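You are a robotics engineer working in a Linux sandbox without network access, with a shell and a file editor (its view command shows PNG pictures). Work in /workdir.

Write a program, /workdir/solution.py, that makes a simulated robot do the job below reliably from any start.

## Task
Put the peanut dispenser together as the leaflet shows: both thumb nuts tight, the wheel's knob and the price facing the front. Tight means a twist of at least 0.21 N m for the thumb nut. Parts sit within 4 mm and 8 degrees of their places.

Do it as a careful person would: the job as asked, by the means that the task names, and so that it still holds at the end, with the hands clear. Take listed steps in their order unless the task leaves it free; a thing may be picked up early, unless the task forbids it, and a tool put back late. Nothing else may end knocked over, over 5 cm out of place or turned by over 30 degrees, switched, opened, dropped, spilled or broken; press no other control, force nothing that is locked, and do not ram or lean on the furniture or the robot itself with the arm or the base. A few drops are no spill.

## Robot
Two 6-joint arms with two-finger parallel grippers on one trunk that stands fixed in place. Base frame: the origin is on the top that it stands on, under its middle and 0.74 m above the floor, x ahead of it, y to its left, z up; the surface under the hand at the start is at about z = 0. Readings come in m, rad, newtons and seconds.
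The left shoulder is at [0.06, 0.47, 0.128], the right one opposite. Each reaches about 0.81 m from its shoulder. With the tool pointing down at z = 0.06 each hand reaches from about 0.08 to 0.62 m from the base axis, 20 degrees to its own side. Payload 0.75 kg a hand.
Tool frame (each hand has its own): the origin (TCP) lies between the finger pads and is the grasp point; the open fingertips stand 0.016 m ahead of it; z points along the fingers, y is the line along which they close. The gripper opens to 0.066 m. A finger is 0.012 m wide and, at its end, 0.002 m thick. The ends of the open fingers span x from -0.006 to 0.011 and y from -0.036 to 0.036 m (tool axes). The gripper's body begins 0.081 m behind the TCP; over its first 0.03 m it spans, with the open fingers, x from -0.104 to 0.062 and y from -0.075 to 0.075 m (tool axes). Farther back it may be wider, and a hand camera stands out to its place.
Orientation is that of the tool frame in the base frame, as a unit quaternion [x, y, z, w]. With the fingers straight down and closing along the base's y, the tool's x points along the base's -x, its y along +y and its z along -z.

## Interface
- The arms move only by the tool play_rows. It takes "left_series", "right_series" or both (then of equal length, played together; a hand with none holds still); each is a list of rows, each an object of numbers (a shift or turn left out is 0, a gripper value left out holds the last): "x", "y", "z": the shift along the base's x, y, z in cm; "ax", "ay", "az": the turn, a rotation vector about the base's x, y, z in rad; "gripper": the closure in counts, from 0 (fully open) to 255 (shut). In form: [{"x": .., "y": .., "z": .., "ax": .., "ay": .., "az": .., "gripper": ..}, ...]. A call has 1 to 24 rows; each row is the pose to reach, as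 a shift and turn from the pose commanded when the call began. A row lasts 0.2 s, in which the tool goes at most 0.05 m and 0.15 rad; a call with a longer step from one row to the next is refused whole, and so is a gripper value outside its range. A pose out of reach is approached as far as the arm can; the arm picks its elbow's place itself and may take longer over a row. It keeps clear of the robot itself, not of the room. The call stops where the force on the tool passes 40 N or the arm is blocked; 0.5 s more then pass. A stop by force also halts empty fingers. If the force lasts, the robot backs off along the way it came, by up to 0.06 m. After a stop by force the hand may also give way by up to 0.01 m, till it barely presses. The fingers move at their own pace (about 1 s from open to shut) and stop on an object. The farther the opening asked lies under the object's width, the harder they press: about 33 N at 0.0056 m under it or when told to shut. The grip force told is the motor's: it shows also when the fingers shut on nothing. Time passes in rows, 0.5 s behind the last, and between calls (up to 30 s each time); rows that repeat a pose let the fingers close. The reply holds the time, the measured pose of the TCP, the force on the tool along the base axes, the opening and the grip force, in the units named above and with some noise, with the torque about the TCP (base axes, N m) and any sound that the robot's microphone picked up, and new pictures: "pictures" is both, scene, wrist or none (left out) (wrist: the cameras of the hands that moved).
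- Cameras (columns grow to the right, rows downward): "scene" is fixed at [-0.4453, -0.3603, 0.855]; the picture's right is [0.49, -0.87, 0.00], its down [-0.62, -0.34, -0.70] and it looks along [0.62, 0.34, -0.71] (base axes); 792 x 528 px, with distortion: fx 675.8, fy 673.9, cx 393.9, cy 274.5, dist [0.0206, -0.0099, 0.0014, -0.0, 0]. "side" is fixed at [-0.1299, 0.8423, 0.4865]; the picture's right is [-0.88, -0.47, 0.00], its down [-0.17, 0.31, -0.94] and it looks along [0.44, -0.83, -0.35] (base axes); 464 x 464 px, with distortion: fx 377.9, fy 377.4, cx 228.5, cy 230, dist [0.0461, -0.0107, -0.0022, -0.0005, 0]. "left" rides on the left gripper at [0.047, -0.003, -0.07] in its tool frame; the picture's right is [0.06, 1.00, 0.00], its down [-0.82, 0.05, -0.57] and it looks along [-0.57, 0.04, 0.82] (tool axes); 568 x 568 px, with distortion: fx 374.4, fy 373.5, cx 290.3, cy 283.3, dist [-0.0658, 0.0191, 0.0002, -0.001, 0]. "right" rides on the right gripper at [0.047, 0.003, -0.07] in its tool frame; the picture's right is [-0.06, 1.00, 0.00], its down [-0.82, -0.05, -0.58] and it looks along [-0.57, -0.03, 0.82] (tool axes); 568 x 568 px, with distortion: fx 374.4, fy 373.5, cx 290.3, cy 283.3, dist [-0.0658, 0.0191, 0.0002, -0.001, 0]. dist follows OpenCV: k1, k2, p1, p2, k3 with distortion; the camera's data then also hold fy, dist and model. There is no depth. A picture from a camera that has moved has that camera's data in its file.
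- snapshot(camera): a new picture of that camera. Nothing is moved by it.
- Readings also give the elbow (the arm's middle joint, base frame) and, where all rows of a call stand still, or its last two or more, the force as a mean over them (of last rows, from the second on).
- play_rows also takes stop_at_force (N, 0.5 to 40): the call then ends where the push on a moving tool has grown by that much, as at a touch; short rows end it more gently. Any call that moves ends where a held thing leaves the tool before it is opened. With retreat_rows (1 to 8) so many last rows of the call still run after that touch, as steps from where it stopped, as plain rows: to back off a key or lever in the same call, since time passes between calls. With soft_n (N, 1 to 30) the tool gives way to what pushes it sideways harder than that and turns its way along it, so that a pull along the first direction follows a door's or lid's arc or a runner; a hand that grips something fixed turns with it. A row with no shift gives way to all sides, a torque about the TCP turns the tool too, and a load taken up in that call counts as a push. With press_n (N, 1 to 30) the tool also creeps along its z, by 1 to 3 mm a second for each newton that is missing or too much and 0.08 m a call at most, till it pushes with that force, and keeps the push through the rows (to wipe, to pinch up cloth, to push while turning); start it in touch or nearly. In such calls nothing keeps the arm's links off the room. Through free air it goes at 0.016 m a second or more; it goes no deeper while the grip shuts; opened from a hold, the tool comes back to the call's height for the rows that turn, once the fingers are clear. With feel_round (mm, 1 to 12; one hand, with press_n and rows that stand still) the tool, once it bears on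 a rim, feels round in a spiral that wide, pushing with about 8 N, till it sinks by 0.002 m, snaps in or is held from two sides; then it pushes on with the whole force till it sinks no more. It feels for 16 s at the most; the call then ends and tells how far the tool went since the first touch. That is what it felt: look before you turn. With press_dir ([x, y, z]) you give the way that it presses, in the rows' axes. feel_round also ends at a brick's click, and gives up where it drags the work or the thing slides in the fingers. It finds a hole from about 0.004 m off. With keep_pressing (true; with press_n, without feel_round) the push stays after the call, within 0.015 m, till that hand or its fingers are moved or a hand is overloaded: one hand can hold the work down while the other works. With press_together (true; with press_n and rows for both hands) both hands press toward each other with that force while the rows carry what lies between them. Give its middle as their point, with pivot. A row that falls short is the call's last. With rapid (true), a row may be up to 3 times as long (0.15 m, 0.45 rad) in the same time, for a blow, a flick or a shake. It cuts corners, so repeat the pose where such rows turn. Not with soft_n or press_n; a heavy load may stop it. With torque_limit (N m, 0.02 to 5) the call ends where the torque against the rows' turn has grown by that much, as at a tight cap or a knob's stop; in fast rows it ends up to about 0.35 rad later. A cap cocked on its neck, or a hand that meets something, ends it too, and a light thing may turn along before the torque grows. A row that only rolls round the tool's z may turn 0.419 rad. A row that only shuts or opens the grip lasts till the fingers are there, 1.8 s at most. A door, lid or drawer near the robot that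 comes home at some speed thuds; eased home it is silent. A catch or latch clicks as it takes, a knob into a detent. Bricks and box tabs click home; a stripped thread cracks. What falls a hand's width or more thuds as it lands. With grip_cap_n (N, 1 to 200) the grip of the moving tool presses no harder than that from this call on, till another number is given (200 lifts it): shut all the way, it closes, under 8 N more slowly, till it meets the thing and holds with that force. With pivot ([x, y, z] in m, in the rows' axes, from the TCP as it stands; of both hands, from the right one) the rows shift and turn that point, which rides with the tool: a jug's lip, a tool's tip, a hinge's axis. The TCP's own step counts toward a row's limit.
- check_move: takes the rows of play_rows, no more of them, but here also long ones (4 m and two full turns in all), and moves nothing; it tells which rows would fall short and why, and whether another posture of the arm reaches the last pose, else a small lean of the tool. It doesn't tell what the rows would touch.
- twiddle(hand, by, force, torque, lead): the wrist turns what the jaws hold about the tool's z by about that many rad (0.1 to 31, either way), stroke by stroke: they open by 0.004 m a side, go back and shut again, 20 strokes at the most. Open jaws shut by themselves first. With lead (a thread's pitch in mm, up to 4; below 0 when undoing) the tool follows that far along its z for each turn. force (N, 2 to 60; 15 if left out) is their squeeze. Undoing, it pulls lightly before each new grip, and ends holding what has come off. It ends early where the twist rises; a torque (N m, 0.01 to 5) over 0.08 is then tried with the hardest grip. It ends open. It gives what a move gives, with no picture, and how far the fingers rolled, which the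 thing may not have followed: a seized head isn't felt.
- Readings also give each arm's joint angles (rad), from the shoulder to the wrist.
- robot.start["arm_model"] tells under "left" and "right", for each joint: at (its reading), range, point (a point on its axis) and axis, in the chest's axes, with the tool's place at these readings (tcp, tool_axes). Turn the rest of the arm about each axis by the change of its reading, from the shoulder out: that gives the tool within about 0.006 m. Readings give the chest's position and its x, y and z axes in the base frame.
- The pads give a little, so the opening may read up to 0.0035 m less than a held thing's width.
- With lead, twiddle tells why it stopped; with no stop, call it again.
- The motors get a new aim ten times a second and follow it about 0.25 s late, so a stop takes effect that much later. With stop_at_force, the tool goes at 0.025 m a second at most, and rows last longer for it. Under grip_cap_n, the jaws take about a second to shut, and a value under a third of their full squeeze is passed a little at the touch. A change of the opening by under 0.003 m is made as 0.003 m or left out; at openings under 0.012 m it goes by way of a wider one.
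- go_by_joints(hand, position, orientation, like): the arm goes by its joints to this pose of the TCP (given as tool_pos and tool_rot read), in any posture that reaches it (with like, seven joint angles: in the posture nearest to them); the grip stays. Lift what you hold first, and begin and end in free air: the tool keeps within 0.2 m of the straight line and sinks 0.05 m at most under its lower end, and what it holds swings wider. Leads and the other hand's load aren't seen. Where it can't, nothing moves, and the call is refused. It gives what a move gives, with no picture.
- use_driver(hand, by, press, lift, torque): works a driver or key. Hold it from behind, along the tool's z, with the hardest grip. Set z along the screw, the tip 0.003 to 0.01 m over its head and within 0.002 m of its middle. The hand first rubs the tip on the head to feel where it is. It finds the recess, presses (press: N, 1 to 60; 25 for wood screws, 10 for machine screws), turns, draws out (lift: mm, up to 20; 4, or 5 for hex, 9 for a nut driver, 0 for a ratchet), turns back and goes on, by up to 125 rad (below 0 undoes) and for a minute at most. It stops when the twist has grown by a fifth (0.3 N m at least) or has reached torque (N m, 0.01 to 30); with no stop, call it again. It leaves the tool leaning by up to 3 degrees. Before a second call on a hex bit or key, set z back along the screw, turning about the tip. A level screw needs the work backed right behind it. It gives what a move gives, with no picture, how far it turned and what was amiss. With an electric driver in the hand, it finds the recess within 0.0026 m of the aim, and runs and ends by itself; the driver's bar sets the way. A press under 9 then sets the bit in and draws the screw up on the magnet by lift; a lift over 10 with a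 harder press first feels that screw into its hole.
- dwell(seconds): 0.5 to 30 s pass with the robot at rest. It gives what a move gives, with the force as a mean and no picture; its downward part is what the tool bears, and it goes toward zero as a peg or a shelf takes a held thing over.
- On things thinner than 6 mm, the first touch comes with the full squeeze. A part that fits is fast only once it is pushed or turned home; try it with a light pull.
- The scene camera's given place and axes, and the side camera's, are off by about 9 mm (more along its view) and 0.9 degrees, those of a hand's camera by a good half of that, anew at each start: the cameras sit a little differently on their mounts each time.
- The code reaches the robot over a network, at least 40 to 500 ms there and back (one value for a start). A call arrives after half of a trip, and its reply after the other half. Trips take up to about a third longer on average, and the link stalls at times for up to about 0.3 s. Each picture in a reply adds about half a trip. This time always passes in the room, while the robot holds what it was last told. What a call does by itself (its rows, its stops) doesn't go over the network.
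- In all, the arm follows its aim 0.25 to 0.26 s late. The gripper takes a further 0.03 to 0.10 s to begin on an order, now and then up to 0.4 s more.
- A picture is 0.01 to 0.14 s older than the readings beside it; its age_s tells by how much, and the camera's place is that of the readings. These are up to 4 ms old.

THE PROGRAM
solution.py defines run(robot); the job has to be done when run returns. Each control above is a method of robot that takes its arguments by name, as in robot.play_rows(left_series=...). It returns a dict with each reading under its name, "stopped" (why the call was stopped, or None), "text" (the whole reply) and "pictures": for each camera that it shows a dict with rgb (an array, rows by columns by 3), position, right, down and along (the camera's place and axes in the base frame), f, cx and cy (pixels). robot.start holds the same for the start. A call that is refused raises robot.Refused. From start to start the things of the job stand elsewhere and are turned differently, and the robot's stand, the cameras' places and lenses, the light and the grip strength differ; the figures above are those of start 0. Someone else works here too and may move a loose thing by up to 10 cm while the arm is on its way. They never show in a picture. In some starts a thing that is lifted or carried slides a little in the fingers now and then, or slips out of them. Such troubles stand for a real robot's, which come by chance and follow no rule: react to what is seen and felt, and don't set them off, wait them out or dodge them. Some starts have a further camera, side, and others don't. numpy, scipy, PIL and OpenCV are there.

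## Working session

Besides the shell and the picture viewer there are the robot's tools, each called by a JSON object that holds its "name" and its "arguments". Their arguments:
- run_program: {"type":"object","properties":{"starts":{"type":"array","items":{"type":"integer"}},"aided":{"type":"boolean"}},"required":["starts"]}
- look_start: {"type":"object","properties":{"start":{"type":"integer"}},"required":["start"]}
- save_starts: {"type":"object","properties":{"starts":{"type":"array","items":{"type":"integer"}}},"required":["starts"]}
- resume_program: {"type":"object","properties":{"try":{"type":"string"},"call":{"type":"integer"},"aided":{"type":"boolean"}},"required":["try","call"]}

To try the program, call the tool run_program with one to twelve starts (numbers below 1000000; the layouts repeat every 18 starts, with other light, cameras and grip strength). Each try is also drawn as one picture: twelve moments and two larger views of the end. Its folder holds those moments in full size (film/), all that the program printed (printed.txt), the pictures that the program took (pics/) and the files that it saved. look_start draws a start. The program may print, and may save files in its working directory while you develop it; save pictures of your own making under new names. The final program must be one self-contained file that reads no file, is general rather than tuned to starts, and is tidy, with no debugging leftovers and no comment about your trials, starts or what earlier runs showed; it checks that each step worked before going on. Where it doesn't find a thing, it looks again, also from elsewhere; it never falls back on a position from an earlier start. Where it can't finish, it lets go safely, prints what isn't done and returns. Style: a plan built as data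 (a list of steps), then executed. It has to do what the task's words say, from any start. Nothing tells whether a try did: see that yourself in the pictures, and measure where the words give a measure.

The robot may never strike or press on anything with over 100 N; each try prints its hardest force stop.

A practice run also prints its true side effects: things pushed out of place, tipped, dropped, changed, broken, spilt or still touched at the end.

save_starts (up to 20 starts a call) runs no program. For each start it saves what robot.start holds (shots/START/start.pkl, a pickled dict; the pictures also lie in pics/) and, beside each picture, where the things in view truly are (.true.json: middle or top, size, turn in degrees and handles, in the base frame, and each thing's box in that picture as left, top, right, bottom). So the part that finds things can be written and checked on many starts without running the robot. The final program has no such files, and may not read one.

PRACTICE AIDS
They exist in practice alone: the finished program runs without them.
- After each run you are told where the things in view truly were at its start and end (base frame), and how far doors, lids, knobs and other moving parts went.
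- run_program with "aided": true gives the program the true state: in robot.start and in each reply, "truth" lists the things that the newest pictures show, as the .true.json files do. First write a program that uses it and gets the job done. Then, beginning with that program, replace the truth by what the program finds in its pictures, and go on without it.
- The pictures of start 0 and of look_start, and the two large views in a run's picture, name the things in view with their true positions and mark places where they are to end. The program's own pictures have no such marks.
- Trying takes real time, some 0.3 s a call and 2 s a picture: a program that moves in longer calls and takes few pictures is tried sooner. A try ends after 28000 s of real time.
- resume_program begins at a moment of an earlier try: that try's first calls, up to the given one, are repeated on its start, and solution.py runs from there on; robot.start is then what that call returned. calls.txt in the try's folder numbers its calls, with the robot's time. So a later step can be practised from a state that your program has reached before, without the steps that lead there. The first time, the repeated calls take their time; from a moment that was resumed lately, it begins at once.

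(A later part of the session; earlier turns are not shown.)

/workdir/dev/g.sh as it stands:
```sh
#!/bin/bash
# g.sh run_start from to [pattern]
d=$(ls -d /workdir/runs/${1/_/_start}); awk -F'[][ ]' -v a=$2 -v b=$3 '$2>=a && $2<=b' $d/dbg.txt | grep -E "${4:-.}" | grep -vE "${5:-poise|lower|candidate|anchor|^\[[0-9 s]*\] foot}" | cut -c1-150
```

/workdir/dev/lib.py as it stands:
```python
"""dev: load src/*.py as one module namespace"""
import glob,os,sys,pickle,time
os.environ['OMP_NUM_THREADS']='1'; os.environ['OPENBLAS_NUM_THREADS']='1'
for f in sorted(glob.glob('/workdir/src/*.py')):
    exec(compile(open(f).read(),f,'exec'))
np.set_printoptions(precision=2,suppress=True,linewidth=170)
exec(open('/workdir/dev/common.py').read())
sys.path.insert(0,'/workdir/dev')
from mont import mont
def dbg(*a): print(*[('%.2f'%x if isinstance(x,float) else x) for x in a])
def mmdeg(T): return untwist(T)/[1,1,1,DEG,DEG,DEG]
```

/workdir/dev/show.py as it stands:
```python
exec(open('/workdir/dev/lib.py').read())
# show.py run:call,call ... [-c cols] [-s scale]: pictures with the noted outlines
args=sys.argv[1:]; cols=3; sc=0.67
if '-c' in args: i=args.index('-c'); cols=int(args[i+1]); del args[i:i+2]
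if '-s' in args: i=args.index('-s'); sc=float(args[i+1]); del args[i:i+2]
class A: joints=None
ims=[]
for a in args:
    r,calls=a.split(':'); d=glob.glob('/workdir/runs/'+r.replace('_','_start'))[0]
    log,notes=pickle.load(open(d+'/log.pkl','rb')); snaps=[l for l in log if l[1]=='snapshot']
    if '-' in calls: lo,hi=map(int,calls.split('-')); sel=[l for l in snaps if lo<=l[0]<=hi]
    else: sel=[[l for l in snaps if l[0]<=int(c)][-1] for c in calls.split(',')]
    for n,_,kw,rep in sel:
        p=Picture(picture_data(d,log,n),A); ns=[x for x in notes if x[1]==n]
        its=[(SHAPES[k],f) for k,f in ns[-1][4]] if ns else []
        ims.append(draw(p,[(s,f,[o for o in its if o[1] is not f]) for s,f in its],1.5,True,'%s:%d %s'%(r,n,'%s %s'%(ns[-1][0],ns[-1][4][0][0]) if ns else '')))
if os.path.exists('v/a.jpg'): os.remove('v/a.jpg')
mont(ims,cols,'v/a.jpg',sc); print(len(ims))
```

View /workdir/v/a.jpg

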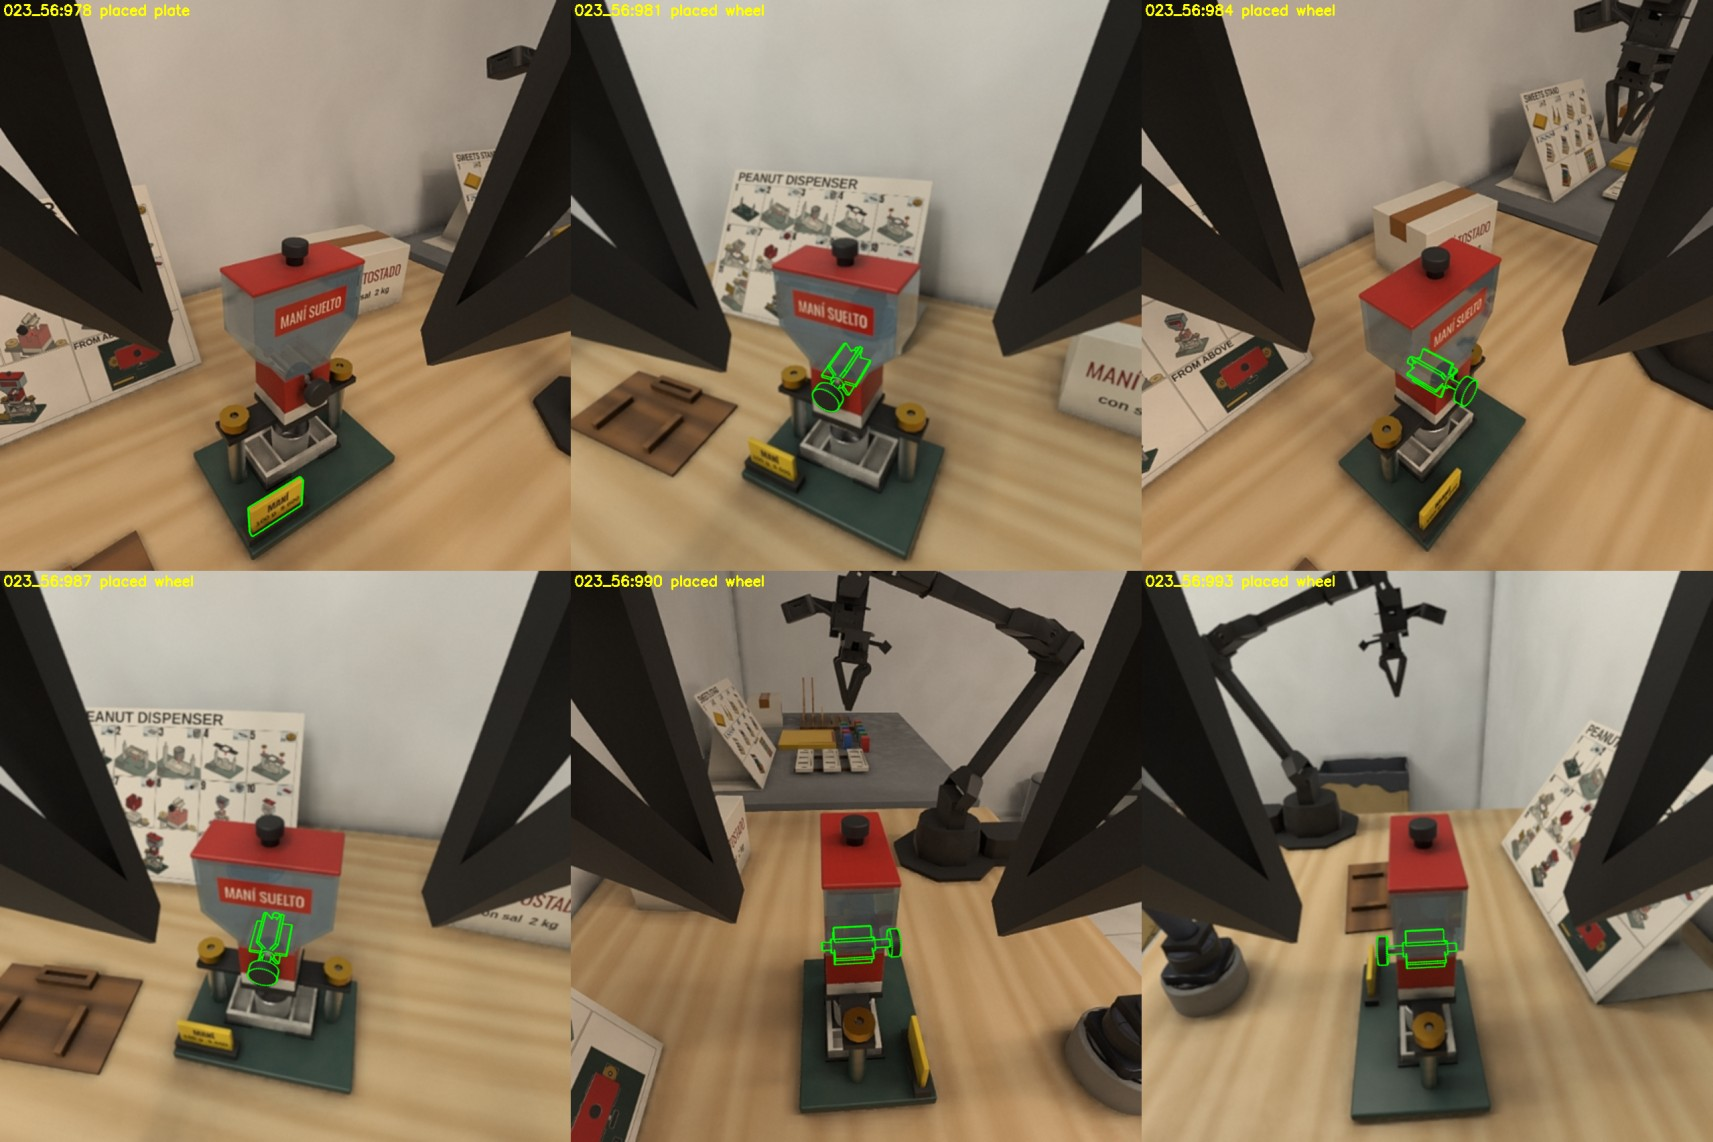

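```bash
cd /workdir && cat src/65_finder.py src/70_calibration.py; dev/g.sh 023_57 1130 1160 "placed wheel|TROUBLE"
```

```text
# ---------------------------------------------------------------- finding things

# How each kind shows from above: as patches of colour, each a box in the thing's own frame.
PATCHES = {
    "foot": [("green", box((-100, 100), (-70, 70), (0, 14)))],
    "board": [("brown", box((-100, 100), (-62, 62), (0, 6)))],
    "bridge": [("black", box((-85, 85), (-17, 17), (0, 8)))],
    "plate": [("yellow", box((-30, 30), (-4, 4), (0, 36)))],
    "case": [("brown", box((-100, 100), (-24, 24), (0, 131)))],
    "leaflet": [("not wood", box((-210, 210), (-92, 92), (0, 10))), ("dark", box((75, 175), (-85, -57), (0, 45)))],
    "lid": [("red or dark", box((-61, 61), (-29, 29), (7, 11)))],
    "housing": [("red or dark", box((-28, 28), (-28, 28), (0, 48)))],
    "dish": [("pale", box((-50, 50), (-29, 29), (0, 18)))],
    "spout": [("pale", box((-28, 28), (-28, 28), (10, 42)))],
    "hopper": [("not wood", box((-60, 60), (-28, 28), (40, 90)))],
    "wheel": [("not wood", box((-17, 17), (-48, 24), (10, 24))), ("black", box((-13, 13), (-50, -37), (10, 24)))],
    "cup": [("not wood", box((-20, 20), (-20, 20), (0, 40)))],
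    "nut": [("yellow", box((-13, 13), (-13, 13), (0, 15)))],
}
LOOKALIKE_TURN = {"foot": 180, "board": 180, "housing": 90}
RESTING, ASKEW, UNCALIBRATED = ((4, 4, 1.5), (0.5, 0.5, 5)), ((6, 6, 6), (6, 6, 10)), ((8, 8, 15), (3, 3, 4))
ALL = []  #dev
CELL = 4
GRID = np.stack(np.meshgrid(np.arange(-100, 800, CELL), np.arange(-700, 700, CELL), [0.0]), -1)[:, :, 0]


def colours(picture):
    """Masks of the colours that things have, judged against the wood of the table."""
    red, light, blue = np.log(cv2.GaussianBlur(picture.rgb, (0, 0), 1) + np.float32(4)).transpose(2, 0, 1)
    red, blue = red - light, blue - light
    wood = (abs(red - blue - 0.5) < 0.27) & (light > 4.5) & (picture.blocked == 0)
    red, blue, light = (value - np.median(value[wood]) if wood.any() else value for value in (red, blue, light))
    yellow = blue + 0.9 * red < -0.22
    wood = (blue - red < 0.12) & (light > -0.6) & ~yellow
    return {"wood": wood, "not wood": ~wood, "yellow": yellow, "dark": light < -0.7,
            "green": (red < -0.27) & (light < -0.3),
            "brown": (light < -0.5) & (red > -0.2) | (red - blue > 0.3),
            "black": (light < -0.7) & (abs(red + 0.1) < 0.17),
            "red or dark": (red > 0.55) | (light < -0.8) & (red > -0.2),
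            "pale": (blue - red > 0.12) & (red > -0.27) & (light > -1)}


def chart(colour, height, pictures, known):
    """A map from above of where the pictures show the colour at this height: 1 if all do, 0 if none does."""
    hits, seen = 0.027, 0.05
    for picture in pictures:
        to_camera, covered = inv(picture.frame), picture.blocked.copy()
        for thing in known:
            for solid in thing.shape.solids:
                picture.cover(covered, apply(to_camera @ thing.frame, solid))
        local = apply(to_camera, GRID + (0, 0, height))
        pixels = picture.project(local).astype(np.float32)
        weight = cv2.remap(1 - covered, pixels, None, cv2.INTER_NEAREST) * (400 / norm(local, axis=2)) ** 2
        picture.masks = picture.masks or colours(picture)
        hits = hits + weight * cv2.remap(picture.masks[colour].view(np.uint8), pixels, None, cv2.INTER_NEAREST)
        seen = seen + weight
    return ((hits / seen) ** 2).astype(np.float32)


def pattern(corners):
    """A filter that answers to a patch with these corners and a clear rim round it."""
    half = int(abs(corners[:, :2]).max() / CELL) + 5
    patch = np.zeros((2 * half + 1, 2 * half + 1), np.uint8)
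    cv2.fillConvexPoly(patch, cv2.convexHull(((corners[:, :2] / CELL + half) * 16).astype(np.int32)), 1, shift=4)
    rim = cv2.dilate(patch, np.ones((7, 7), np.uint8)) - patch
    return (patch / patch.sum() - rim / rim.sum()).astype(np.float32)


def candidates(kind, rest, pictures, known, count=4):
    """Places on the table where the kind's patches match best, when it lies in the pose `rest`."""
    period = 2 * np.pi / SYMMETRY.get(kind, 1) if lean(rest) < 0.1 else 2 * np.pi
    angles = np.arange(0, period, min(0.2, 18 / norm(SHAPES[kind].high - SHAPES[kind].low)))
    scores = 0
    patches = [(colour, apply(rest, corners)) for colour, corners in PATCHES[kind]]
    if tipped(rest):
        patches = [(patches[0][0], apply(rest, SHAPES[kind].cloud) * (0.95, 0.95, 0.7))]
    for colour, corners in patches:
        seen = chart(colour, corners[:, 2].max() - 1, pictures, known)
        scores += np.array([cv2.filter2D(seen, -1, pattern(apply(flat(yaw=angle), corners))) for angle in angles])
    scores /= len(patches)
    wood = cv2.erode((chart("wood", 0, pictures, []) > 0.6).view(np.uint8), np.ones((5, 5), np.uint8))
    table = cv2.fillConvexPoly(np.zeros_like(wood), cv2.convexHull(cv2.findNonZero(wood)), 1) if wood.any() else 0
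    best = scores.max(0) * np.where(table, 1, 0.7)
    for _ in range(count):
        row, column = np.unravel_index(best.argmax(), best.shape)
        yield float(best[row, column]), flat(*GRID[row, column], angles[scores[:, row, column].argmax()])
        best[norm(GRID - GRID[row, column], axis=2) < 35] = -1


def sight(picture, shape, frame, doubt, known=()):
    """Fits a shape near a pose in the base frame; the result is in the base frame too."""
    camera = picture.frame
    screens = [(thing.shape, inv(camera) @ thing.frame) for thing in known if norm((thing.frame - frame)[:2, 3]) < 350]
    found = fit(picture, shape, inv(camera) @ frame, doubt, screens)
    found.frame = camera @ found.frame
    return found


def sight_widely(picture, shape, frame, doubts, known=(), enough=0.88):
    """Fits within the first doubt; a fit within a later, wider one counts only if it is clearly better.

    A wide fit is made twice, since the ends of a long thing only show once its sides are found.
    """
    best = sight(picture, shape, frame, doubts[0], known)
    for doubt in doubts[1:]:
        guess = frame
        for _ in range(2):
            if best.score < enough:
                seen = sight(picture, shape, sight(picture, shape, guess, doubt, known).frame, doubts[0], known)
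                guess, best = seen.frame, seen if seen.score > best.score + 0.07 else best
    return best


def best_views(pictures, shape, frame):
    """The pictures that show most of the shape at this pose, best first."""
    def worth(picture):
        local = apply(inv(picture.frame) @ frame, shape.cloud)
        return picture.shows(picture.project(local)).mean() ** 2 * 400 / norm(local.mean(0))
    return sorted((picture for picture in pictures if worth(picture) > 0.15), key=worth, reverse=True)


@dataclass
class Find:
    """A place for a thing. The `score` tells how well it fits there, the `evidence` how many edges that explains."""
    frame: np.ndarray = None
    score: float = 0.0
    evidence: float = 0.0


def finds(kind, pictures, known, rest, leeways):
    """Likely places for a thing of this kind that lies as in `rest`, give or take the leeways."""
    shape, top = SHAPES[kind], 0
    doubts = [spread(*leeway, inv(rest)) for leeway in leeways]
    for match, guess in candidates(kind, rest, pictures, known):
        views = best_views(pictures, shape, guess @ rest)[:3]
        if not views or match < max(0.15, top - 0.35):
            continue
        starts = [guess @ flat(yaw=angle * DEG) for angle in {0, LOOKALIKE_TURN.get(kind, 0)}]
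        if tipped(rest):
            tries = [sight(views[0], shape, guess @ flat(yaw=angle * DEG) @ rest, doubts[-1], known)
                     for angle in range(0, 360, 30)]
            starts = [level(seen.frame @ inv(rest)) for seen in sorted(tries, key=lambda seen: -seen.score)[:3]]
        for start in starts:
            fits = [sight_widely(view, shape, start @ rest, doubts, known, enough=0.7) for view in views]
            frame = min(fits, key=lambda f: sum(norm((f.frame - g.frame)[:3, 3]) for g in fits) - f.score).frame
            settled = level(frame @ inv(rest)) @ rest
            if ASKEW not in leeways or apply(frame - settled, shape.cloud)[:, 2].max() < 6:
                frame = settled
            discord = np.mean([norm(apply(f.frame - frame, shape.middle)) for f in fits])
            score = (match + 2 * np.mean([f.score for f in fits])) / 3 - np.clip(0.03 * (discord - 2), 0, 0.08)
            dbg("   candidate", kind, lean(rest) / DEG, match, guess[:2, 3], [round(f.score, 2) for f in fits], discord, score)  #dev
            top = max(top, score)
            ALL.append(dict(frame=frame, score=score, match=match, rest=rest, discord=discord, fits=[(f.frame, f.score, f.count) for f in fits]))  #dev
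            yield Find(frame, score, sum((f.score - 0.3) * f.count for f in fits))


def search(kind, pictures, known, rest=pose(), leeway=RESTING):
    """The best place for a thing of this kind that lies as in `rest`."""
    return max(finds(kind, pictures, known, rest, [leeway]), key=lambda find: find.score, default=Find())


def search_fallen(kind, pictures, known):
    """The best place for a thing that may lie any way up, or lean on something."""
    found = [find for rest in rests(kind) for find in finds(kind, pictures, known, rest, [RESTING, ASKEW])]
    return max(found, key=lambda find: find.evidence, default=Find())


# ---------------------------------------------------------------- calibration

class Calibration:
    """Learns the errors of both arms, and the place of the foot, from all the looks at the foot."""

    def __init__(self, arms, foot):
        self.arms, self.foot, self.views = arms, foot, []
        self.sigma = np.r_[CALIBRATION_SIGMA, CALIBRATION_SIGMA, 60, 60, 0.3]
        self.first = np.r_[arms[0].errors, arms[1].errors, foot.frame[:2, 3], heading(foot.frame)]
        self.state = np.zeros(len(self.sigma))
        self.doubt = np.eye(len(self.sigma))

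    def unpack(self, state):
        values = self.first + state * self.sigma
        return dict(zip(self.arms, values[:-3].reshape(2, -1))), flat(values[-3], values[-2], 0, values[-1])

    def expect(self, picture, state):
        """The foot's pose in the picture's camera frame."""
        errors, foot = self.unpack(state)
        return inv(picture.arm.tool(picture.joints, errors[picture.arm]) @ picture.arm.mount) @ foot

    def slopes(self, picture):
        back = inv(self.expect(picture, self.state))
        units = np.eye(len(self.state)) * 0.01
        return np.array([untwist(back @ self.expect(picture, self.state + unit)) for unit in units]).T / 0.01

    def add(self, picture, guess=None):
        """Fits the foot in the picture and learns from it. Tells whether it was seen well."""
        slopes = self.slopes(picture)
        if guess is None:
            guess, doubt = self.expect(picture, self.state), slopes @ self.doubt @ slopes.T * 2 + spread(1, 0.3)
        else:
            doubt = spread(4, 1.5)
        found = fit(picture, self.foot.shape, guess, doubt)
        dbg("foot view", picture.arm.side, found.score, found.count, mmdeg(inv(guess) @ found.frame))  #dev
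        if found.score < 0.5 or found.count < 300:
            return False
        self.views.append((picture, found.frame, np.linalg.inv(found.doubt + spread(0.3, 0.12)), slopes))
        for _ in range(4):
            certainty, drive = np.eye(len(self.state)), -self.state
            for view, seen, weight, slopes in self.views:
                miss = untwist(inv(self.expect(view, self.state)) @ seen)
                weight = weight / np.sqrt(1 + miss @ weight @ miss / 20)
                certainty, drive = certainty + slopes.T @ weight @ slopes, drive + slopes.T @ weight @ miss
            self.doubt = np.linalg.inv(certainty)
            self.state = self.state + self.doubt @ drive
        errors, self.foot.frame = self.unpack(self.state)
        for arm in self.arms:
            arm.errors = errors[arm]
        return True


[1142 1994s] placed wheel 0.63 86 4.38 2.75 [ 3.12  4.32  1.04  3.57 -0.25 -0.82]
[1145 2004s] placed wheel 0.68 88 1.08 0.47 [-0.26  1.33  0.03  0.9  -0.1   0.37]
[1148 2014s] placed wheel 0.64 89 8.68 -13.52 [  5.43   4.11 -14.93  -3.12   4.41   2.05]
[1151 2024s] placed wheel 0.75 87 4.05 -1.54 [-1.32  4.55 -2.64  2.28  0.01  0.71]
[1154 2033s] placed wheel 0.84 61 1.46 -1.03 [ 1.17  0.42 -1.36 -0.68  0.17  0.74]
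[1157 2043s] placed wheel 0.74 83 1.12 -0.34 [-0.3   1.25 -0.66  0.66 -0.04 -0.64]
[1157 2043s] TROUBLE not in its seat: the wheel
```

```bash
cd /workdir && cat src/10_geometry.py src/40_arm.py
```

```text
"""Assembles the peanut dispenser with two soft arms and their hand cameras.

Every part is known as a small solid model whose edges are fitted to the pictures. Looks at the
dispenser's foot calibrate the arms; looks at the part in the fingers guide each insertion.
Lengths are in mm and angles in rad. A pose is a 4 x 4 matrix, and a twist is a small shift
followed by a rotation vector, both in the pose's own axes.
"""
from collections import Counter
from dataclasses import dataclass
from functools import cached_property, lru_cache
from itertools import chain, islice, product

import cv2
import numpy as np
from scipy.spatial import ConvexHull
from scipy.spatial.transform import Rotation

DEG = np.pi / 180
UP = np.array([0, 0, 1.0])
RANDOM = np.random.default_rng(0)
norm = np.linalg.norm


class Trouble(Exception):
    """Something did not work out; the text says what."""


class Stop(Trouble):
    """A move was cut short."""


class Astray(Trouble):
    """The dispenser does not show where it was last seen."""


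# ---------------------------------------------------------------- poses

def rot(vector):
    return cv2.Rodrigues(np.asarray(vector, float))[0]


def rotvec(matrix):
    return Rotation.from_matrix(matrix[:3, :3]).as_rotvec()


def pose(place=(0, 0, 0), axes=None):
    result = np.eye(4)
    result[:3, 3] = place
    if axes is not None:
        result[:3, :3] = axes
    return result


def turn(x=0, y=0, z=0):
    return pose(axes=rot((x, y, z)))


def flat(x=0, y=0, z=0, yaw=0):
    return pose((x, y, z), rot((0, 0, yaw)))


def inv(frame):
    return pose(-frame[:3, :3].T @ frame[:3, 3], frame[:3, :3].T)


def apply(frame, points):
    return np.asarray(points) @ frame[:3, :3].T + frame[:3, 3]


def twist(vector):
    return pose(vector[:3], rot(vector[3:]))


def untwist(frame):
    return np.r_[frame[:3, 3], rotvec(frame)]


def raised(frame, height):
    return pose((0, 0, height)) @ frame


def heading(frame):
    return np.arctan2(frame[1, 0], frame[0, 0])


def lean(frame):
    return np.arccos(np.clip(frame[2, 2], -1, 1))


def level(frame):
    """The pose without its height and its lean."""
    return flat(*frame[:2, 3], 0, heading(frame))


def wrap(angle, period=2 * np.pi):
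    return (angle + period / 2) % period - period / 2


def blend(start, end, share):
    axes = rot(rotvec(end @ inv(start)) * share) @ start[:3, :3]
    return pose(start[:3, 3] + (end[:3, 3] - start[:3, 3]) * share, axes)


def spread(shift, degrees, about=np.eye(4)):
    """Covariance of a twist whose shifts and turns are independent in the frame `about`."""
    sigma = np.r_[np.broadcast_to(shift, 3), np.broadcast_to(degrees, 3) * DEG]
    carry = np.zeros((6, 6))
    carry[:3, :3] = carry[3:, 3:] = about[:3, :3]
    carry[:3, 3:] = np.cross(about[:3, 3], about[:3, :3].T).T
    return carry @ np.diag(sigma ** 2) @ carry.T


# ---------------------------------------------------------------- the arms

UPPER_ARM, ELBOW_BEND, FOREARM, HAND = np.hypot(300, 60), np.arctan2(60, 300), 300.0, 199.7
REACH = UPPER_ARM + FOREARM - 9
LOWEST = np.array([-2.9, -1.5, 0.45, -1.5, 0.3, -2.98])
HIGHEST = np.array([2.9, 1.17, 2.85, 1.5, 2.13, 2.98])
DOWN = pose(axes=np.diag([-1.0, 1, -1]))
OPEN = 66.0
PINCH = np.array([2.5, 0, 10])
PARKED = np.array([0, -0.5, 1.75, 0, 1.8, 0])
SHOULDER, ROLL = np.eye(6)[[1, 5]]
DROOP = np.array([0, 0.0027, 0.0023, 0.011, 0.004, 0])
FRICTION, FRICTION_BY_LOAD = np.array([0.0023, 0.0005, 0.006, 0.0025, 0.0035, 0.004]), 0.002 * SHOULDER
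TIPS, FINGERS = 16, 24
CALIBRATION_SIGMA = np.r_[np.full(6, 1.7 * DEG), np.array([0.1, 0.2, 0.6, 0.6]) * DEG, [0.8] * 3, [0.4 * DEG] * 3]


def hand_spheres(opening):
    """Spheres (x, y, z, radius) in the tool frame that cover the hand: its TIPS, the rest of its FINGERS, its body."""
    finger = [(0, 1.5, 14, 2), (6, 1.5, 14, 2), (-1, 3, 8, 3.5), (7, 3, 8, 3.5), (-3, 5.5, 0, 5.5), (8, 5.5, 0, 5.5),
              (-5, 8.5, -12, 8), (11, 8.5, -12, 8), (-9, 13, -30, 12), (14, 13, -30, 12),
              (-13, 18, -53, 16), (18, 18, -53, 16)]
    spheres = [(x, s * (y + opening / 2), z, r) for x, y, z, r in finger for s in BOTH]
    spheres += [(x, y, -96, 18) for x in (-13, 13) for y in range(-66, 67, 22)]
    spheres += [(50, 0, -78, 18), (-55, 0, -130, 25)] + [(-82, y, -128, 29) for y in (-8, 8)]
    return np.array(spheres + [(0, 0, z, 40) for z in (-125, -160, -200)], float)


class Arm:
    """One arm: its kinematics, its errors as learnt from pictures, and its moves.

    Joint angles are those of the motors. `tool` and `joints_for` go between them and the true pose,
    by the `errors` of the joints and by a `trim` that holds only where the hand is at work.
    """

    def __init__(self, robot, side):
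        self.robot, self.side = robot, side
        start = robot.start
        self.shoulder = (np.array(start["arm_model"][side]["point"][1]) + start["chest position"]) * 1000
        self.errors, self.trim = np.zeros(len(CALIBRATION_SIGMA)), pose()
        self.read(start)
        self.aim, self.anchored = self.joints.copy(), False
        self.drag = np.zeros((2, 6))
        self.stated_mount = inv(self.forward(self.joints)) @ Picture(start["pictures"][side], self).stated
        self.mount = None
        self.load = self.hold = self.grasped = self.origin = None

    def read(self, reply):
        self.reply = reply
        self.opening = reply[self.side + "_width"] * 1000
        axes = Rotation.from_quat(reply[self.side + "_tool_rot"]).as_matrix()
        self.joints = self.inverse(pose(np.array(reply[self.side + "_tool_pos"]) * 1000, axes))

    @property
    def parked(self):
        return abs(self.joints - PARKED).max() < 0.08

    # Kinematics

    def links(self, q):
        """Poses of the upper arm, the forearm at the elbow, the wrist and the tool."""
        upper = pose(self.shoulder, rot((0, 0, q[0])) @ rot((0, q[1], 0)))
        fore = upper @ pose((60, 0, 300), rot((0, q[2], 0)))
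        wrist = fore @ pose((0, 0, FOREARM), rot((0, 0, q[3])) @ rot((0, q[4], 0)))
        return upper, fore, wrist, wrist @ flat(z=HAND, yaw=q[5])

    def forward(self, q):
        return self.links(q)[3]

    def inverse(self, frame):
        wrist = frame[:3, 3] - frame[:3, 2] * HAND - self.shoulder
        span = np.clip(norm(wrist), 50, UPPER_ARM + FOREARM - 0.01)
        waist, slope = np.arctan2(wrist[1], wrist[0]), np.arctan2(norm(wrist[:2]), wrist[2])
        upper = slope - np.arccos((UPPER_ARM ** 2 + span ** 2 - FOREARM ** 2) / (2 * UPPER_ARM * span)) - ELBOW_BEND
        fore = slope + np.arccos((FOREARM ** 2 + span ** 2 - UPPER_ARM ** 2) / (2 * FOREARM * span))
        rest = (rot((0, 0, waist)) @ rot((0, fore, 0))).T @ frame[:3, :3]
        return np.array([waist, upper, fore - upper, np.arctan2(rest[1, 2], rest[0, 2]), lean(rest),
                         np.arctan2(rest[2, 1], -rest[2, 0])])

    @staticmethod
    def burden(q):
        """The torques of gravity on the joints, in N m."""
        pitch = q[1] + q[2]
        elbow = 3.4 * np.sin(pitch)
        forearm_roll = -0.63 * np.sin(pitch) * np.sin(q[4]) * np.sin(q[3])
        wrist = 0.63 * (np.sin(pitch) * np.cos(q[4]) * np.cos(q[3]) + np.cos(pitch) * np.sin(q[4]))
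        return np.array([0, 6.2 * np.sin(q[1] + ELBOW_BEND) + elbow, elbow, forearm_roll, wrist, 0])

    def bend(self, q, errors):
        """How far the joints truly stand from their motors: a zero offset, and sag under gravity."""
        return errors[:6] + np.r_[0, errors[6:10], 0] * self.burden(q)

    def taut(self, q, ways=np.zeros(6)):
        """The aim that holds the motors at these angles, each on the point of moving in its way (-1, 0 or 1)."""
        burden = self.burden(q)
        friction = FRICTION + FRICTION_BY_LOAD * burden + np.where(ways > 0, *self.drag)
        return q - DROOP * burden + ways * friction

    def tool(self, q=None, errors=None):
        q = self.joints if q is None else q
        errors = self.errors if errors is None else errors
        return self.trim @ self.forward(q + self.bend(q, errors)) @ twist(errors[10:])

    def joints_for(self, frame):
        q = self.inverse(inv(self.trim) @ frame @ inv(twist(self.errors[10:])))
        return q - self.bend(q, self.errors)

    def ease(self, frame):
        """How far the pose lies within the arm's limits, in rad; below zero it is out of reach."""
        if norm(frame[:3, 3] - frame[:3, 2] * HAND - self.shoulder) > REACH:
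            return -1.0
        q = self.joints_for(frame)
        return min((q - LOWEST).min(), (HIGHEST - q).min())

    def spheres(self, frame, opening):
        """Spheres in the base frame that cover the hand and the forearm at this pose."""
        hand = hand_spheres(min(opening, OPEN))
        hand[:, :3] = apply(frame, hand[:, :3])
        fore = self.links(self.inverse(frame))[1]
        return np.r_[hand, np.c_[apply(fore, box([0], [0], range(0, 300, 45))), np.full(7, 42)]]

    # Moves

    def play(self, aims, pace=1.0, rest=0, closure=None, **options):
        """Commands the joint angles in turn; `pace` is the share of the top speed."""
        path = [self.aim]
        for aim in aims:
            frames = [self.forward(q) for q in np.linspace(path[-1], aim, 7)]
            steps = [untwist(inv(a) @ b) for a, b in zip(frames, frames[1:])]
            count = int(6 * max(max(norm(step[:3]) / 44, norm(step[3:]) / 0.13) for step in steps) / pace) + 1
            path += list(np.linspace(path[-1], aim, count + 1)[1:])
        path = path[1:] + [path[-1]] * rest
        while path:
            batch, path = path[:24], path[24:]
            start, rows = self.forward(self.aim), []
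            for end in map(self.forward, batch):
                values = np.r_[(end - start)[:3, 3] / 10, rotvec(end @ inv(start))]
                rows.append(dict(zip(("x", "y", "z", "ax", "ay", "az"), values.tolist())))
                if closure is not None:
                    rows[-1]["gripper"] = closure
            before = self.joints  #dev
            self.read(self.robot.play_rows(**{self.side + "_series": rows}, **options))
            record(self, before, batch)  #dev
            self.aim = batch[-1].copy()
            if self.reply["stopped"] or "out of reach" in self.reply["text"]:
                self.aim, self.anchored = self.joints.copy(), False
                notes = [line for line in self.reply["text"].splitlines() if "out of reach" in line]
                raise Stop(f"the {self.side} arm stopped: {self.reply['stopped'] or notes[0]}")

    def anchor(self, q):
        """Commands a pose near the present one outright, since rows only count from the last command."""
        frame = self.forward(q)
        self.read(self.robot.go_by_joints(hand=self.side, position=(frame[:3, 3] / 1000).tolist(),
                                          orientation=Rotation.from_matrix(frame[:3, :3]).as_quat().tolist(),
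                                          like=self.reply[self.side + "_joint angles"]))
        dbg("anchor", (q - self.joints) * 1000, self.reply["text"].splitlines()[0])  #dev
        self.aim, self.anchored = q.copy(), True

    def sweep(self, q):
        """A long move to the joint angles. Where the arm is held up on the way, it goes back a little."""
        start, self.drag = self.joints, np.zeros((2, 6))
        self.play([self.taut(q, np.sign(q - start) * (abs(q - start) > 0.02))], 0.5 if self.load else 0.8, rest=3)
        if not self.anchored:
            self.anchor(self.taut(q))
        short = norm((self.tool() - self.tool(q))[:3, 3])
        dbg("      sweep", short, (self.joints - q) * 1000)  #dev
        if short > 22:
            self.play([self.taut(self.joints + (start - self.joints) * 0.3)], 0.4, rest=1)
            raise Trouble(f"something holds up the {self.side} arm")

    def relax(self):
        """Takes the push out of all joints."""
        self.play([self.taut(self.joints)], rest=1)

    def grip(self, opening):
        opening = min(opening, OPEN)
        if abs(opening - self.opening) > 1:
            self.play([self.aim], rest=3, closure=int(255 * (1 - opening / OPEN)))

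    def holds(self, width):
        """Whether the shut fingers stand as they would on something of this width."""
        return max(0.7, width - 5) < self.opening < width + 2.5

    def nudge(self, steps, learn=True):
        """Moves each joint by its step, making up for its friction; those without a step are left alone.

        With `learn`, how far a joint then stays behind its aim is added to its `drag` in that way.
        """
        start, ways = self.joints, np.sign(steps)
        taut = np.where(ways, self.taut(start, ways), self.aim)
        self.play([taut, taut + ways * np.maximum(abs(steps), 0.0012)], 0.4, rest=1)
        if learn:
            behind = (self.aim - self.taut(self.joints, ways)) * ways
            stuck = (self.joints - start) * ways < 0.0005
            self.drag = np.clip(self.drag + np.array([ways > 0, ways < 0]) * behind * np.where(stuck, 1, 0.4), -0.008, 0.015)

    def steps_to(self, goal, point, tolerance, span=30, tilt=0.016):
        """The joint steps that take `point` of the tool to where the goal has it, less those too small to matter.

        The wrist sticks and jumps, so it is left alone within `tilt`, and the other joints make up for it.
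        A turn about the vertical counts by how far it moves something `span` away.
        """
        def miss(q):
            frame = self.tool(q)
            return np.r_[apply(goal, point) - apply(frame, point), span * rotvec(goal @ inv(frame))[2]]

        wanted, free = self.joints_for(goal), [0, 1, 2, 5]
        wanted[3:5] = np.where(abs(wanted - self.joints)[3:5] > tilt, wanted[3:5], self.joints[3:5])
        levers = np.array([miss(wanted) - miss(wanted + 1e-4 * unit) for unit in np.eye(6)[free]]).T / 1e-4
        wanted[free] += np.linalg.solve(levers, miss(wanted))
        steps = wanted - self.joints
        sideways = norm(levers - np.outer(levers[:, 1], levers[2] / levers[2, 1]), axis=0)
        self.residue = sideways * steps[free]  #dev
        steps[[0, 2, 5]] *= (sideways * abs(steps[free]) > tolerance)[[0, 2, 3]]
        return steps

    def height(self, point):
        return apply(self.tool(), point)[2]

    def radius(self, point):
        """How far the point sinks for each rad of the shoulder."""
        return norm((apply(self.tool(), point) - self.shoulder)[:2])

    def glide(self, goal, point=np.zeros(3)):
        self.nudge(self.steps_to(goal, point, 0.5))

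    def poise(self, goal, point, tolerance, lift, span=30, tries=30):
        """Comes to rest where a swing of the shoulder alone, by `lift` downward, will reach the goal.

        One joint alone moves the hand truly, whereas several together make it wander by a millimetre.
        """
        for _ in range(tries):
            steps = self.steps_to(goal, point, tolerance, span)
            steps[1] -= lift / self.radius(point)
            above = self.height(point) - apply(goal, point)[2] - lift
            dbg("      poise", self.residue, above, steps * 1000, (self.drag[:, :3] * 1000).ravel().round())  #dev
            if abs(above) < 2 and abs(steps[1]) * self.radius(point) < 2.5:
                steps[1] = 0
            if not steps.any():
                return True
            self.nudge(steps)
        return False

    def lower(self, goal, point, way=UP, swing=False, stride=3.5, leeway=np.inf):
        """Brings `point` to the goal against the direction `way`, pushing only lightly. Tells how much is left.

        With `swing` the shoulder alone does it, and gives up if the point strays by more than `leeway`.
        The wrist is left alone on the last stretch.
        """
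        def rest():
            return apply(self.tool(), point) - apply(goal, point)

        left, stalls, extra = rest() @ way, 0, 0
        while left > 0.5 and stalls < 5 and extra < 3:
            if swing:
                steps = SHOULDER * min(left, stride) / self.radius(point)
            else:
                steps = self.steps_to(pose(way * max(0, left - stride)) @ goal, point, 0.4, 30, 0.025 if left > 12 else 1)
            if way is UP:
                steps[1] = max(0, steps[1]) + extra * 0.003
            self.nudge(steps, learn=way is not UP)
            before, left = left, rest() @ way
            extra = extra + 1 if before - left < 0.3 * min(before, stride) else 0
            stalls += extra > 0
            dbg("      lower", left, -rest()[:2], steps * 1000, self.reply[self.side + "_contact_force"])  #dev
            if norm(rest()[:2]) > leeway:
                break
        return left

    def look(self):
        """A new picture of the hand's camera. The first ones also tell where the camera sits on the hand."""
        for _ in range(4):
            picture = Picture(self.robot.snapshot(camera=self.side)["pictures"][self.side], self)
            if self.mount is None:
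                found = fit_fingers(picture, inv(self.stated_mount), self.opening)
                self.mount = inv(found.frame) if found.score > 0.75 else None
            if self.mount is not None:
                for body in Fingers(self.opening).bodies():
                    picture.cover(picture.blocked, apply(inv(self.mount), body))
                return picture
        raise Trouble(f"the {self.side} camera does not show the fingers clearly")
```

```bash
cd /workdir && dev/g.sh 023_59 880 985 "." "poise|candidate|anchor|sweep|route" | cut -c1-200 | head -90; dev/g.sh 023_60 725 815 "." "poise|candidate|anchor|sweep|route" | cut -c1-200 | head -80
```

```text
[882 1711s]       lower 2.49 [-1.39 -0.64] [ 0.   11.94  0.    0.    0.    0.  ] [-5.1, -3.8, 1.6]
[883 1712s]       lower 0.29 [-1.48 -0.84] [0.   8.49 0.   0.   0.   0.  ] [-5.4, -2.6, -0.2]
[884 1714s] gripped 55.10 32.80 [ 0.49  0.    0.84  0.    0.01 -0.  ]
[888 1721s] FELL hopper [ 358.2  -393.53   75.31]
[888 1721s] TROUBLE let fall
[892 1731s]    track 0.77 570 [-1.18  0.1  -0.9  -0.18  0.03 -0.29]
[892 1731s] placed dish 0.83 530 0.83 0.39 [ 0.12 -0.82  0.12  0.08 -0.26 -0.24]
[892 1731s] placed cup 0.67 128 2.16 0.14 [-1.86  0.6  -0.26 -1.02 -0.2  -0.41]
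[892 1731s] placed bridge 0.70 314 1.35 0.68 [ 0.28  1.27 -0.08 -0.87 -0.36 -0.29]
[892 1731s] placed nut 0.79 108 0.37 0.73 [-0.38  0.02  0.6   0.47  0.13  0.01]
[892 1731s] placed nut 0.85 91 0.12 0.21 [-0.08  0.12  0.15  0.09  0.24  0.01]
[892 1731s] placed spout 0.70 80 0.34 0.41 [-0.2   0.45 -0.08  0.31  0.68  0.75]
[892 1731s] placed housing 0.65 359 1.80 -0.49 [ 1.04  0.92 -1.15 -0.63  0.71 -0.84]
[892 1731s] placed wheel 0.64 250 1.04 1.63 [-0.58  1.03  1.44  0.38 -0.17  0.93]
[892 1731s] CHECKPOINT 11 hopper call 892 real 2135s cpu 108s
[900 1754s] found hopper 0.68 [ 397.26 -421.13   28.     87.4    90.  ] 780.81
[907 1803s] found hopper 0.53 [ 398.03 -421.14   28.     87.35   90.  ] 532.00
[929 1875s] found hopper 0.58 [ 397.93 -421.17   28.     87.37   90.  ] 529.89
[936 1922s] found hopper 0.59 [ 397.99 -420.97   28.     87.88   90.  ] 630.29
[936 1922s] FETCH hopper hopper right tilt -90 [7.56] [ 410. -276.]
[938 1957s] take hopper 0.51 [ 0.52  1.71  0.65  0.83 -0.52  0.07]
[942 1962s] take hopper 0.49 [-1.17 -0.24  0.45 -0.12  0.73  0.45]
[943 1964s]       lower 29.15 [-0.48  0.65] [-1.89 18.4  -1.32  0.    0.   -0.  ] [-6.1, -0.5, -1.1]
[944 1965s]       lower 23.19 [ 0.33 -0.15] [  2.06   1.75  20.69   0.   -34.14  -0.  ] [-0.9, -1.2, 3.2]
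[945 1966s]       lower 17.11 [-1.16 -0.93] [ -0.     6.59  14.4    0.   -28.74  -0.  ] [1.7, 0.3, 3.2]
[946 1968s]       lower 10.36 [0.48 0.89] [-2.1  17.56 -0.    0.    0.   -0.  ] [0.4, 0.5, 3.6]
[947 1969s]       lower 4.42 [-1.06 -0.41] [ 2.49 22.1  -6.51  0.    0.   -0.  ] [-6.1, -1.5, -0.7]
[948 1970s]       lower 0.15 [-0.19 -0.62] [-0.   13.07 -0.    0.    0.   -0.  ] [-6.2, -0.3, 0.1]
[955 1980s]       lower -0.67 [ 0.56 -0.39] [0.   7.81 0.   0.   0.   0.  ] [-0.7, -0.2, 2.3]
[956 1981s] gripped 54.40 33.40 [-0.56 -0.   -0.68 -0.   -0.   -0.  ]
[956 1981s] TROUBLE the fingers missed the hopper
[965 1999s]    track 0.77 547 [ 0.01  0.16 -1.16 -0.25  0.07  0.01]
[965 1999s] placed dish 0.84 530 0.69 0.28 [ 0.25 -0.63 -0.01  0.15 -0.24 -0.14]
[965 1999s] placed cup 0.68 127 2.06 1.36 [-2.02 -0.    1.1  -0.66 -0.08 -0.69]
[965 1999s] placed bridge 0.73 307 1.45 0.45 [ 0.42  1.32 -0.08 -0.9  -0.11 -0.03]
[965 1999s] placed nut 0.75 108 0.35 0.82 [-0.37  0.14  0.64  0.67  0.21 -0.01]
[965 1999s] placed nut 0.83 94 0.17 0.14 [ 0.07  0.11  0.06 -0.19  0.28 -0.  ]
[965 1999s] placed spout 0.71 81 0.15 0.42 [-0.07  0.16  0.16  0.09  0.42  0.55]
[965 1999s] placed housing 0.65 360 1.91 -0.33 [ 1.09  0.93 -1.07 -0.66  0.87 -0.62]
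[965 1999s] placed wheel 0.64 249 1.12 1.06 [ 0.19  1.15  1.    0.13 -0.47  0.61]
[965 1999s] CHECKPOINT 12 hopper call 965 real 2632s cpu 315s
[965 1999s] FETCH hopper hopper right tilt -90 [7.57] [ 410. -276.]
[968 2010s] take hopper 0.53 [-0.51  0.43  1.77  0.28  0.19  0.16]
[970 2013s] take hopper 0.50 [-0.25 -0.51  0.76 -0.33  0.16 -0.01]
[972 2016s]       lower 30.29 [-1.3  -0.26] [ -0.    16.88   0.     0.     0.   -13.46] [-6.1, -1.5, 0.2]
[973 2017s]       lower 24.83 [-0.96  0.58] [ -0.    -1.8   25.35   0.   -37.63  -0.  ] [8.5, 1.4, -2.2]
[974 2018s]       lower 18.57 [-0.78 -0.33] [ 1.4  18.48 -1.67  0.    0.    0.  ] [-7.1, -0.8, 0.9]
[975 2020s]       lower 12.17 [-0.49 -0.63] [ -0.     1.39  21.57   0.   -35.05  -0.  ] [3.5, 0.2, 3.7]
[976 2021s]       lower 7.24 [-1.46  0.36] [-1.83 19.37 -2.91  0.    0.    0.  ] [-4.7, -0.5, 0.8]
[977 2023s]       lower 1.09 [-0.08 -0.01] [ 1.5 17.5 -0.   0.   0.   0. ] [-4.9, 0.1, 1.4]
[978 2024s]       lower 0.10 [ 0.13 -0.1 ] [ 0.    3.64 -0.    0.    0.    0.  ] [-2.6, -0.3, 3.0]
[980 2027s]       lower -0.72 [ 0.64 -0.27] [0.   5.62 0.   0.   0.   0.  ] [-3.1, -0.4, 2.1]
[981 2028s] gripped 54.40 32.80 [-0.66 -0.   -0.72  0.    0.    0.  ]
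[981 2028s] TROUBLE the fingers missed the hopper
[725 1473s]       lower 0.17 [-0.09  0.49] [0.   8.09 0.   0.   0.   0.  ] [0.0, 0.0, 3.7]
[726 1475s] gripped 55.20 24.60 [-0.6   0.    0.02  0.    0.01 -0.  ]
[729 1480s] FELL hopper [ 393.41 -320.16   64.44]
[729 1480s] TROUBLE let fall
[733 1491s]    track 0.67 520 [-1.04 -0.91 -1.95 -0.21 -0.26 -0.02]
[733 1491s] placed dish 0.83 482 0.99 0.81 [-1.    0.02  0.63  0.26  0.05 -0.34]
[733 1491s] placed cup 0.68 120 0.68 1.69 [-0.41 -0.76  1.48 -0.38  0.37  0.12]
[733 1491s] placed bridge 0.67 296 0.22 0.87 [-0.18  0.08  0.37 -0.89  0.08 -0.06]
[733 1491s] placed nut 0.83 107 0.29 1.04 [-0.29 -0.18  0.94 -0.18  0.33  0.06]
[733 1491s] placed nut 0.79 75 0.18 0.40 [-0.17  0.12  0.33  0.04  0.27  0.03]
[733 1491s] placed spout 0.74 48 0.76 0.43 [-0.73  0.33  0.34  0.13  0.05 -0.53]
[733 1491s] placed housing 0.65 361 1.43 0.10 [-0.57  1.22 -0.13 -0.29  0.18 -0.16]
[733 1491s] placed wheel 0.74 252 4.84 -0.52 [ 0.41  4.17 -0.52 -0.2   7.05 -1.07]
[736 1502s]    track 0.78 797 [-0.52  0.49 -0.45 -0.25  0.13 -0.04]
[736 1502s] placed wheel 0.66 246 2.21 0.73 [ 1.47  2.06  0.58  0.31 -1.32 -0.65]
[739 1512s]    track 0.67 843 [ 0.72 -0.6  -1.44  0.02  0.15  0.1 ]
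[739 1512s] placed wheel 0.68 316 0.42 1.59 [-2.17  0.42  1.68  0.17  8.05 -0.19]
[739 1512s] CHECKPOINT 10 hopper call 739 real 1903s cpu 112s
[747 1534s] found hopper 0.71 [ 380.13 -353.54   28.     86.34   90.  ] 782.17
[754 1582s] found hopper 0.61 [ 380.06 -353.66   28.     86.26   90.  ] 593.99
[754 1582s] FETCH hopper hopper right tilt 90 [7.56] [ 380. -276.]
[757 1623s] take hopper 0.50 [-0.03  0.95  0.47 -0.17  0.34 -0.07]
[760 1627s] take hopper 0.46 [-0.29  0.06  0.02  0.4   0.1  -0.14]
[761 1628s]       lower 28.55 [0.54 0.2 ] [-0.   18.17 -0.    0.    0.   -0.  ] [-0.2, -0.3, 2.9]
[762 1630s]       lower 21.55 [-0.13  0.67] [-0.   21.72 -5.73  0.    0.   -0.  ] [-7.3, -1.5, -0.5]
[763 1631s]       lower 15.69 [-0.23 -0.33] [  1.98  -1.33  25.19   0.   -44.27  -0.  ] [8.4, 3.1, -1.1]
[764 1632s]       lower 10.06 [-0.46 -0.78] [-0.   19.97 -3.53  0.    0.   -0.  ] [-4.9, -2.3, 1.3]
[765 1634s]       lower 4.07 [-0.53  0.91] [-1.81 19.32 -2.65  0.    0.   -0.  ] [-5.3, -3.2, 1.7]
[766 1635s]       lower 0.05 [ 0.49 -0.09] [ 2.85 13.91 -2.82  0.    0.   -0.  ] [-6.8, -2.8, 2.1]
[770 1640s]       lower -1.34 [ 0.37 -0.33] [0.   7.75 0.   0.   0.   0.  ] [-1.4, -0.7, 1.9]
[771 1642s] gripped 55.20 25.40 [ 0.37  0.   -1.34  0.    0.   -0.  ]
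[771 1642s] TROUBLE the fingers missed the hopper
[781 1665s]    track 0.69 534 [-0.1  -0.08 -2.03 -0.19 -0.29 -0.06]
[781 1665s] placed dish 0.83 486 1.03 0.78 [-1.04 -0.04  0.62  0.21  0.06 -0.33]
[781 1665s] placed cup 0.68 121 0.72 2.01 [-0.3  -0.77  1.89 -0.32  0.03  0.15]
[781 1665s] placed bridge 0.69 297 0.27 0.79 [-0.18  0.14  0.24 -0.98  0.05 -0.04]
[781 1665s] placed nut 0.80 107 0.25 0.85 [-0.3  -0.    0.75 -0.07  0.37  0.01]
[781 1665s] placed nut 0.81 75 0.17 0.31 [-0.12  0.16  0.23  0.05  0.32  0.02]
[781 1665s] placed spout 0.75 58 0.65 0.41 [-0.6   0.4   0.28  0.14  0.12 -0.53]
[781 1665s] placed housing 0.66 361 1.46 0.03 [-0.48  1.27 -0.15 -0.28  0.09 -0.16]
[781 1665s] placed wheel 0.74 253 4.74 -0.47 [ 0.26  4.15 -0.44 -0.14  7.   -0.89]
[784 1675s]    track 0.78 797 [-0.5   0.48 -0.36 -0.29  0.14 -0.04]
[784 1675s] placed wheel 0.68 246 2.11 0.83 [ 1.38  1.96  0.64  0.39 -0.87 -0.66]
[787 1685s]    track 0.68 845 [ 1.01 -0.5  -1.4   0.01  0.06  0.04]
[787 1685s] placed wheel 0.64 318 0.45 1.59 [-2.05  0.35  1.73  0.06  7.92 -0.13]
[787 1685s] CHECKPOINT 11 hopper call 787 real 2240s cpu 225s
[787 1685s] FETCH hopper hopper right tilt 90 [7.57] [ 380. -276.]
[791 1702s] take hopper 0.51 [ 0.58  0.59  0.22 -0.59 -0.56 -0.33]
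[793 1704s] take hopper 0.45 [ 0.65  1.95  0.83  0.52 -0.31  0.59]
[797 1710s]       lower 29.22 [-1.29 -1.08] [-2.21 20.46 -4.11  0.    0.   19.79] [-7.2, -2.7, -1.1]
[798 1711s]       lower 23.63 [-0.44 -0.73] [-1.5  16.52  0.    0.    0.    0.  ] [-4.9, -1.8, 1.1]
[799 1712s]       lower 18.66 [-0.49 -0.69] [ -1.46   1.18  21.67   0.   -35.39  -0.  ] [1.2, 1.2, 4.7]
[800 1714s]       lower 12.89 [-2.89 -0.61] [-1.31 18.99 -2.27  0.    0.   -0.  ] [-6.4, -2.1, 0.4]
[801 1715s]       lower 6.76 [-0.11 -0.5 ] [  1.19  -2.01  26.5    0.   -32.67  -0.  ] [9.7, 3.5, -1.7]
[802 1716s]       lower 0.55 [0.32 0.88] [-1.25 20.22 -4.05  0.    0.   -0.  ] [-6.8, -1.0, 1.3]
[803 1718s]       lower 0.25 [0.02 0.79] [ 2.08  3.29 -2.34  0.    0.   -0.  ] [-6.2, -3.0, 0.5]
[808 1724s]       lower 0.76 [0.2  0.21] [0.   7.51 0.   0.   0.   0.  ] [0.9, 0.0, 3.6]
[809 1726s]       lower 0.33 [0.43 0.32] [0.   2.19 0.   0.   0.   0.  ] [0.0, 0.0, 3.3]
[810 1727s] gripped 55.20 24.40 [ 0.49 -0.    0.31  0.   -0.01 -0.  ]
[810 1727s] TROUBLE the fingers missed the hopper
```

```bash
cd /workdir && python dev/show.py 023_59:938,942,970 023_60:757,760,793 -c 3
```

```text
6
```

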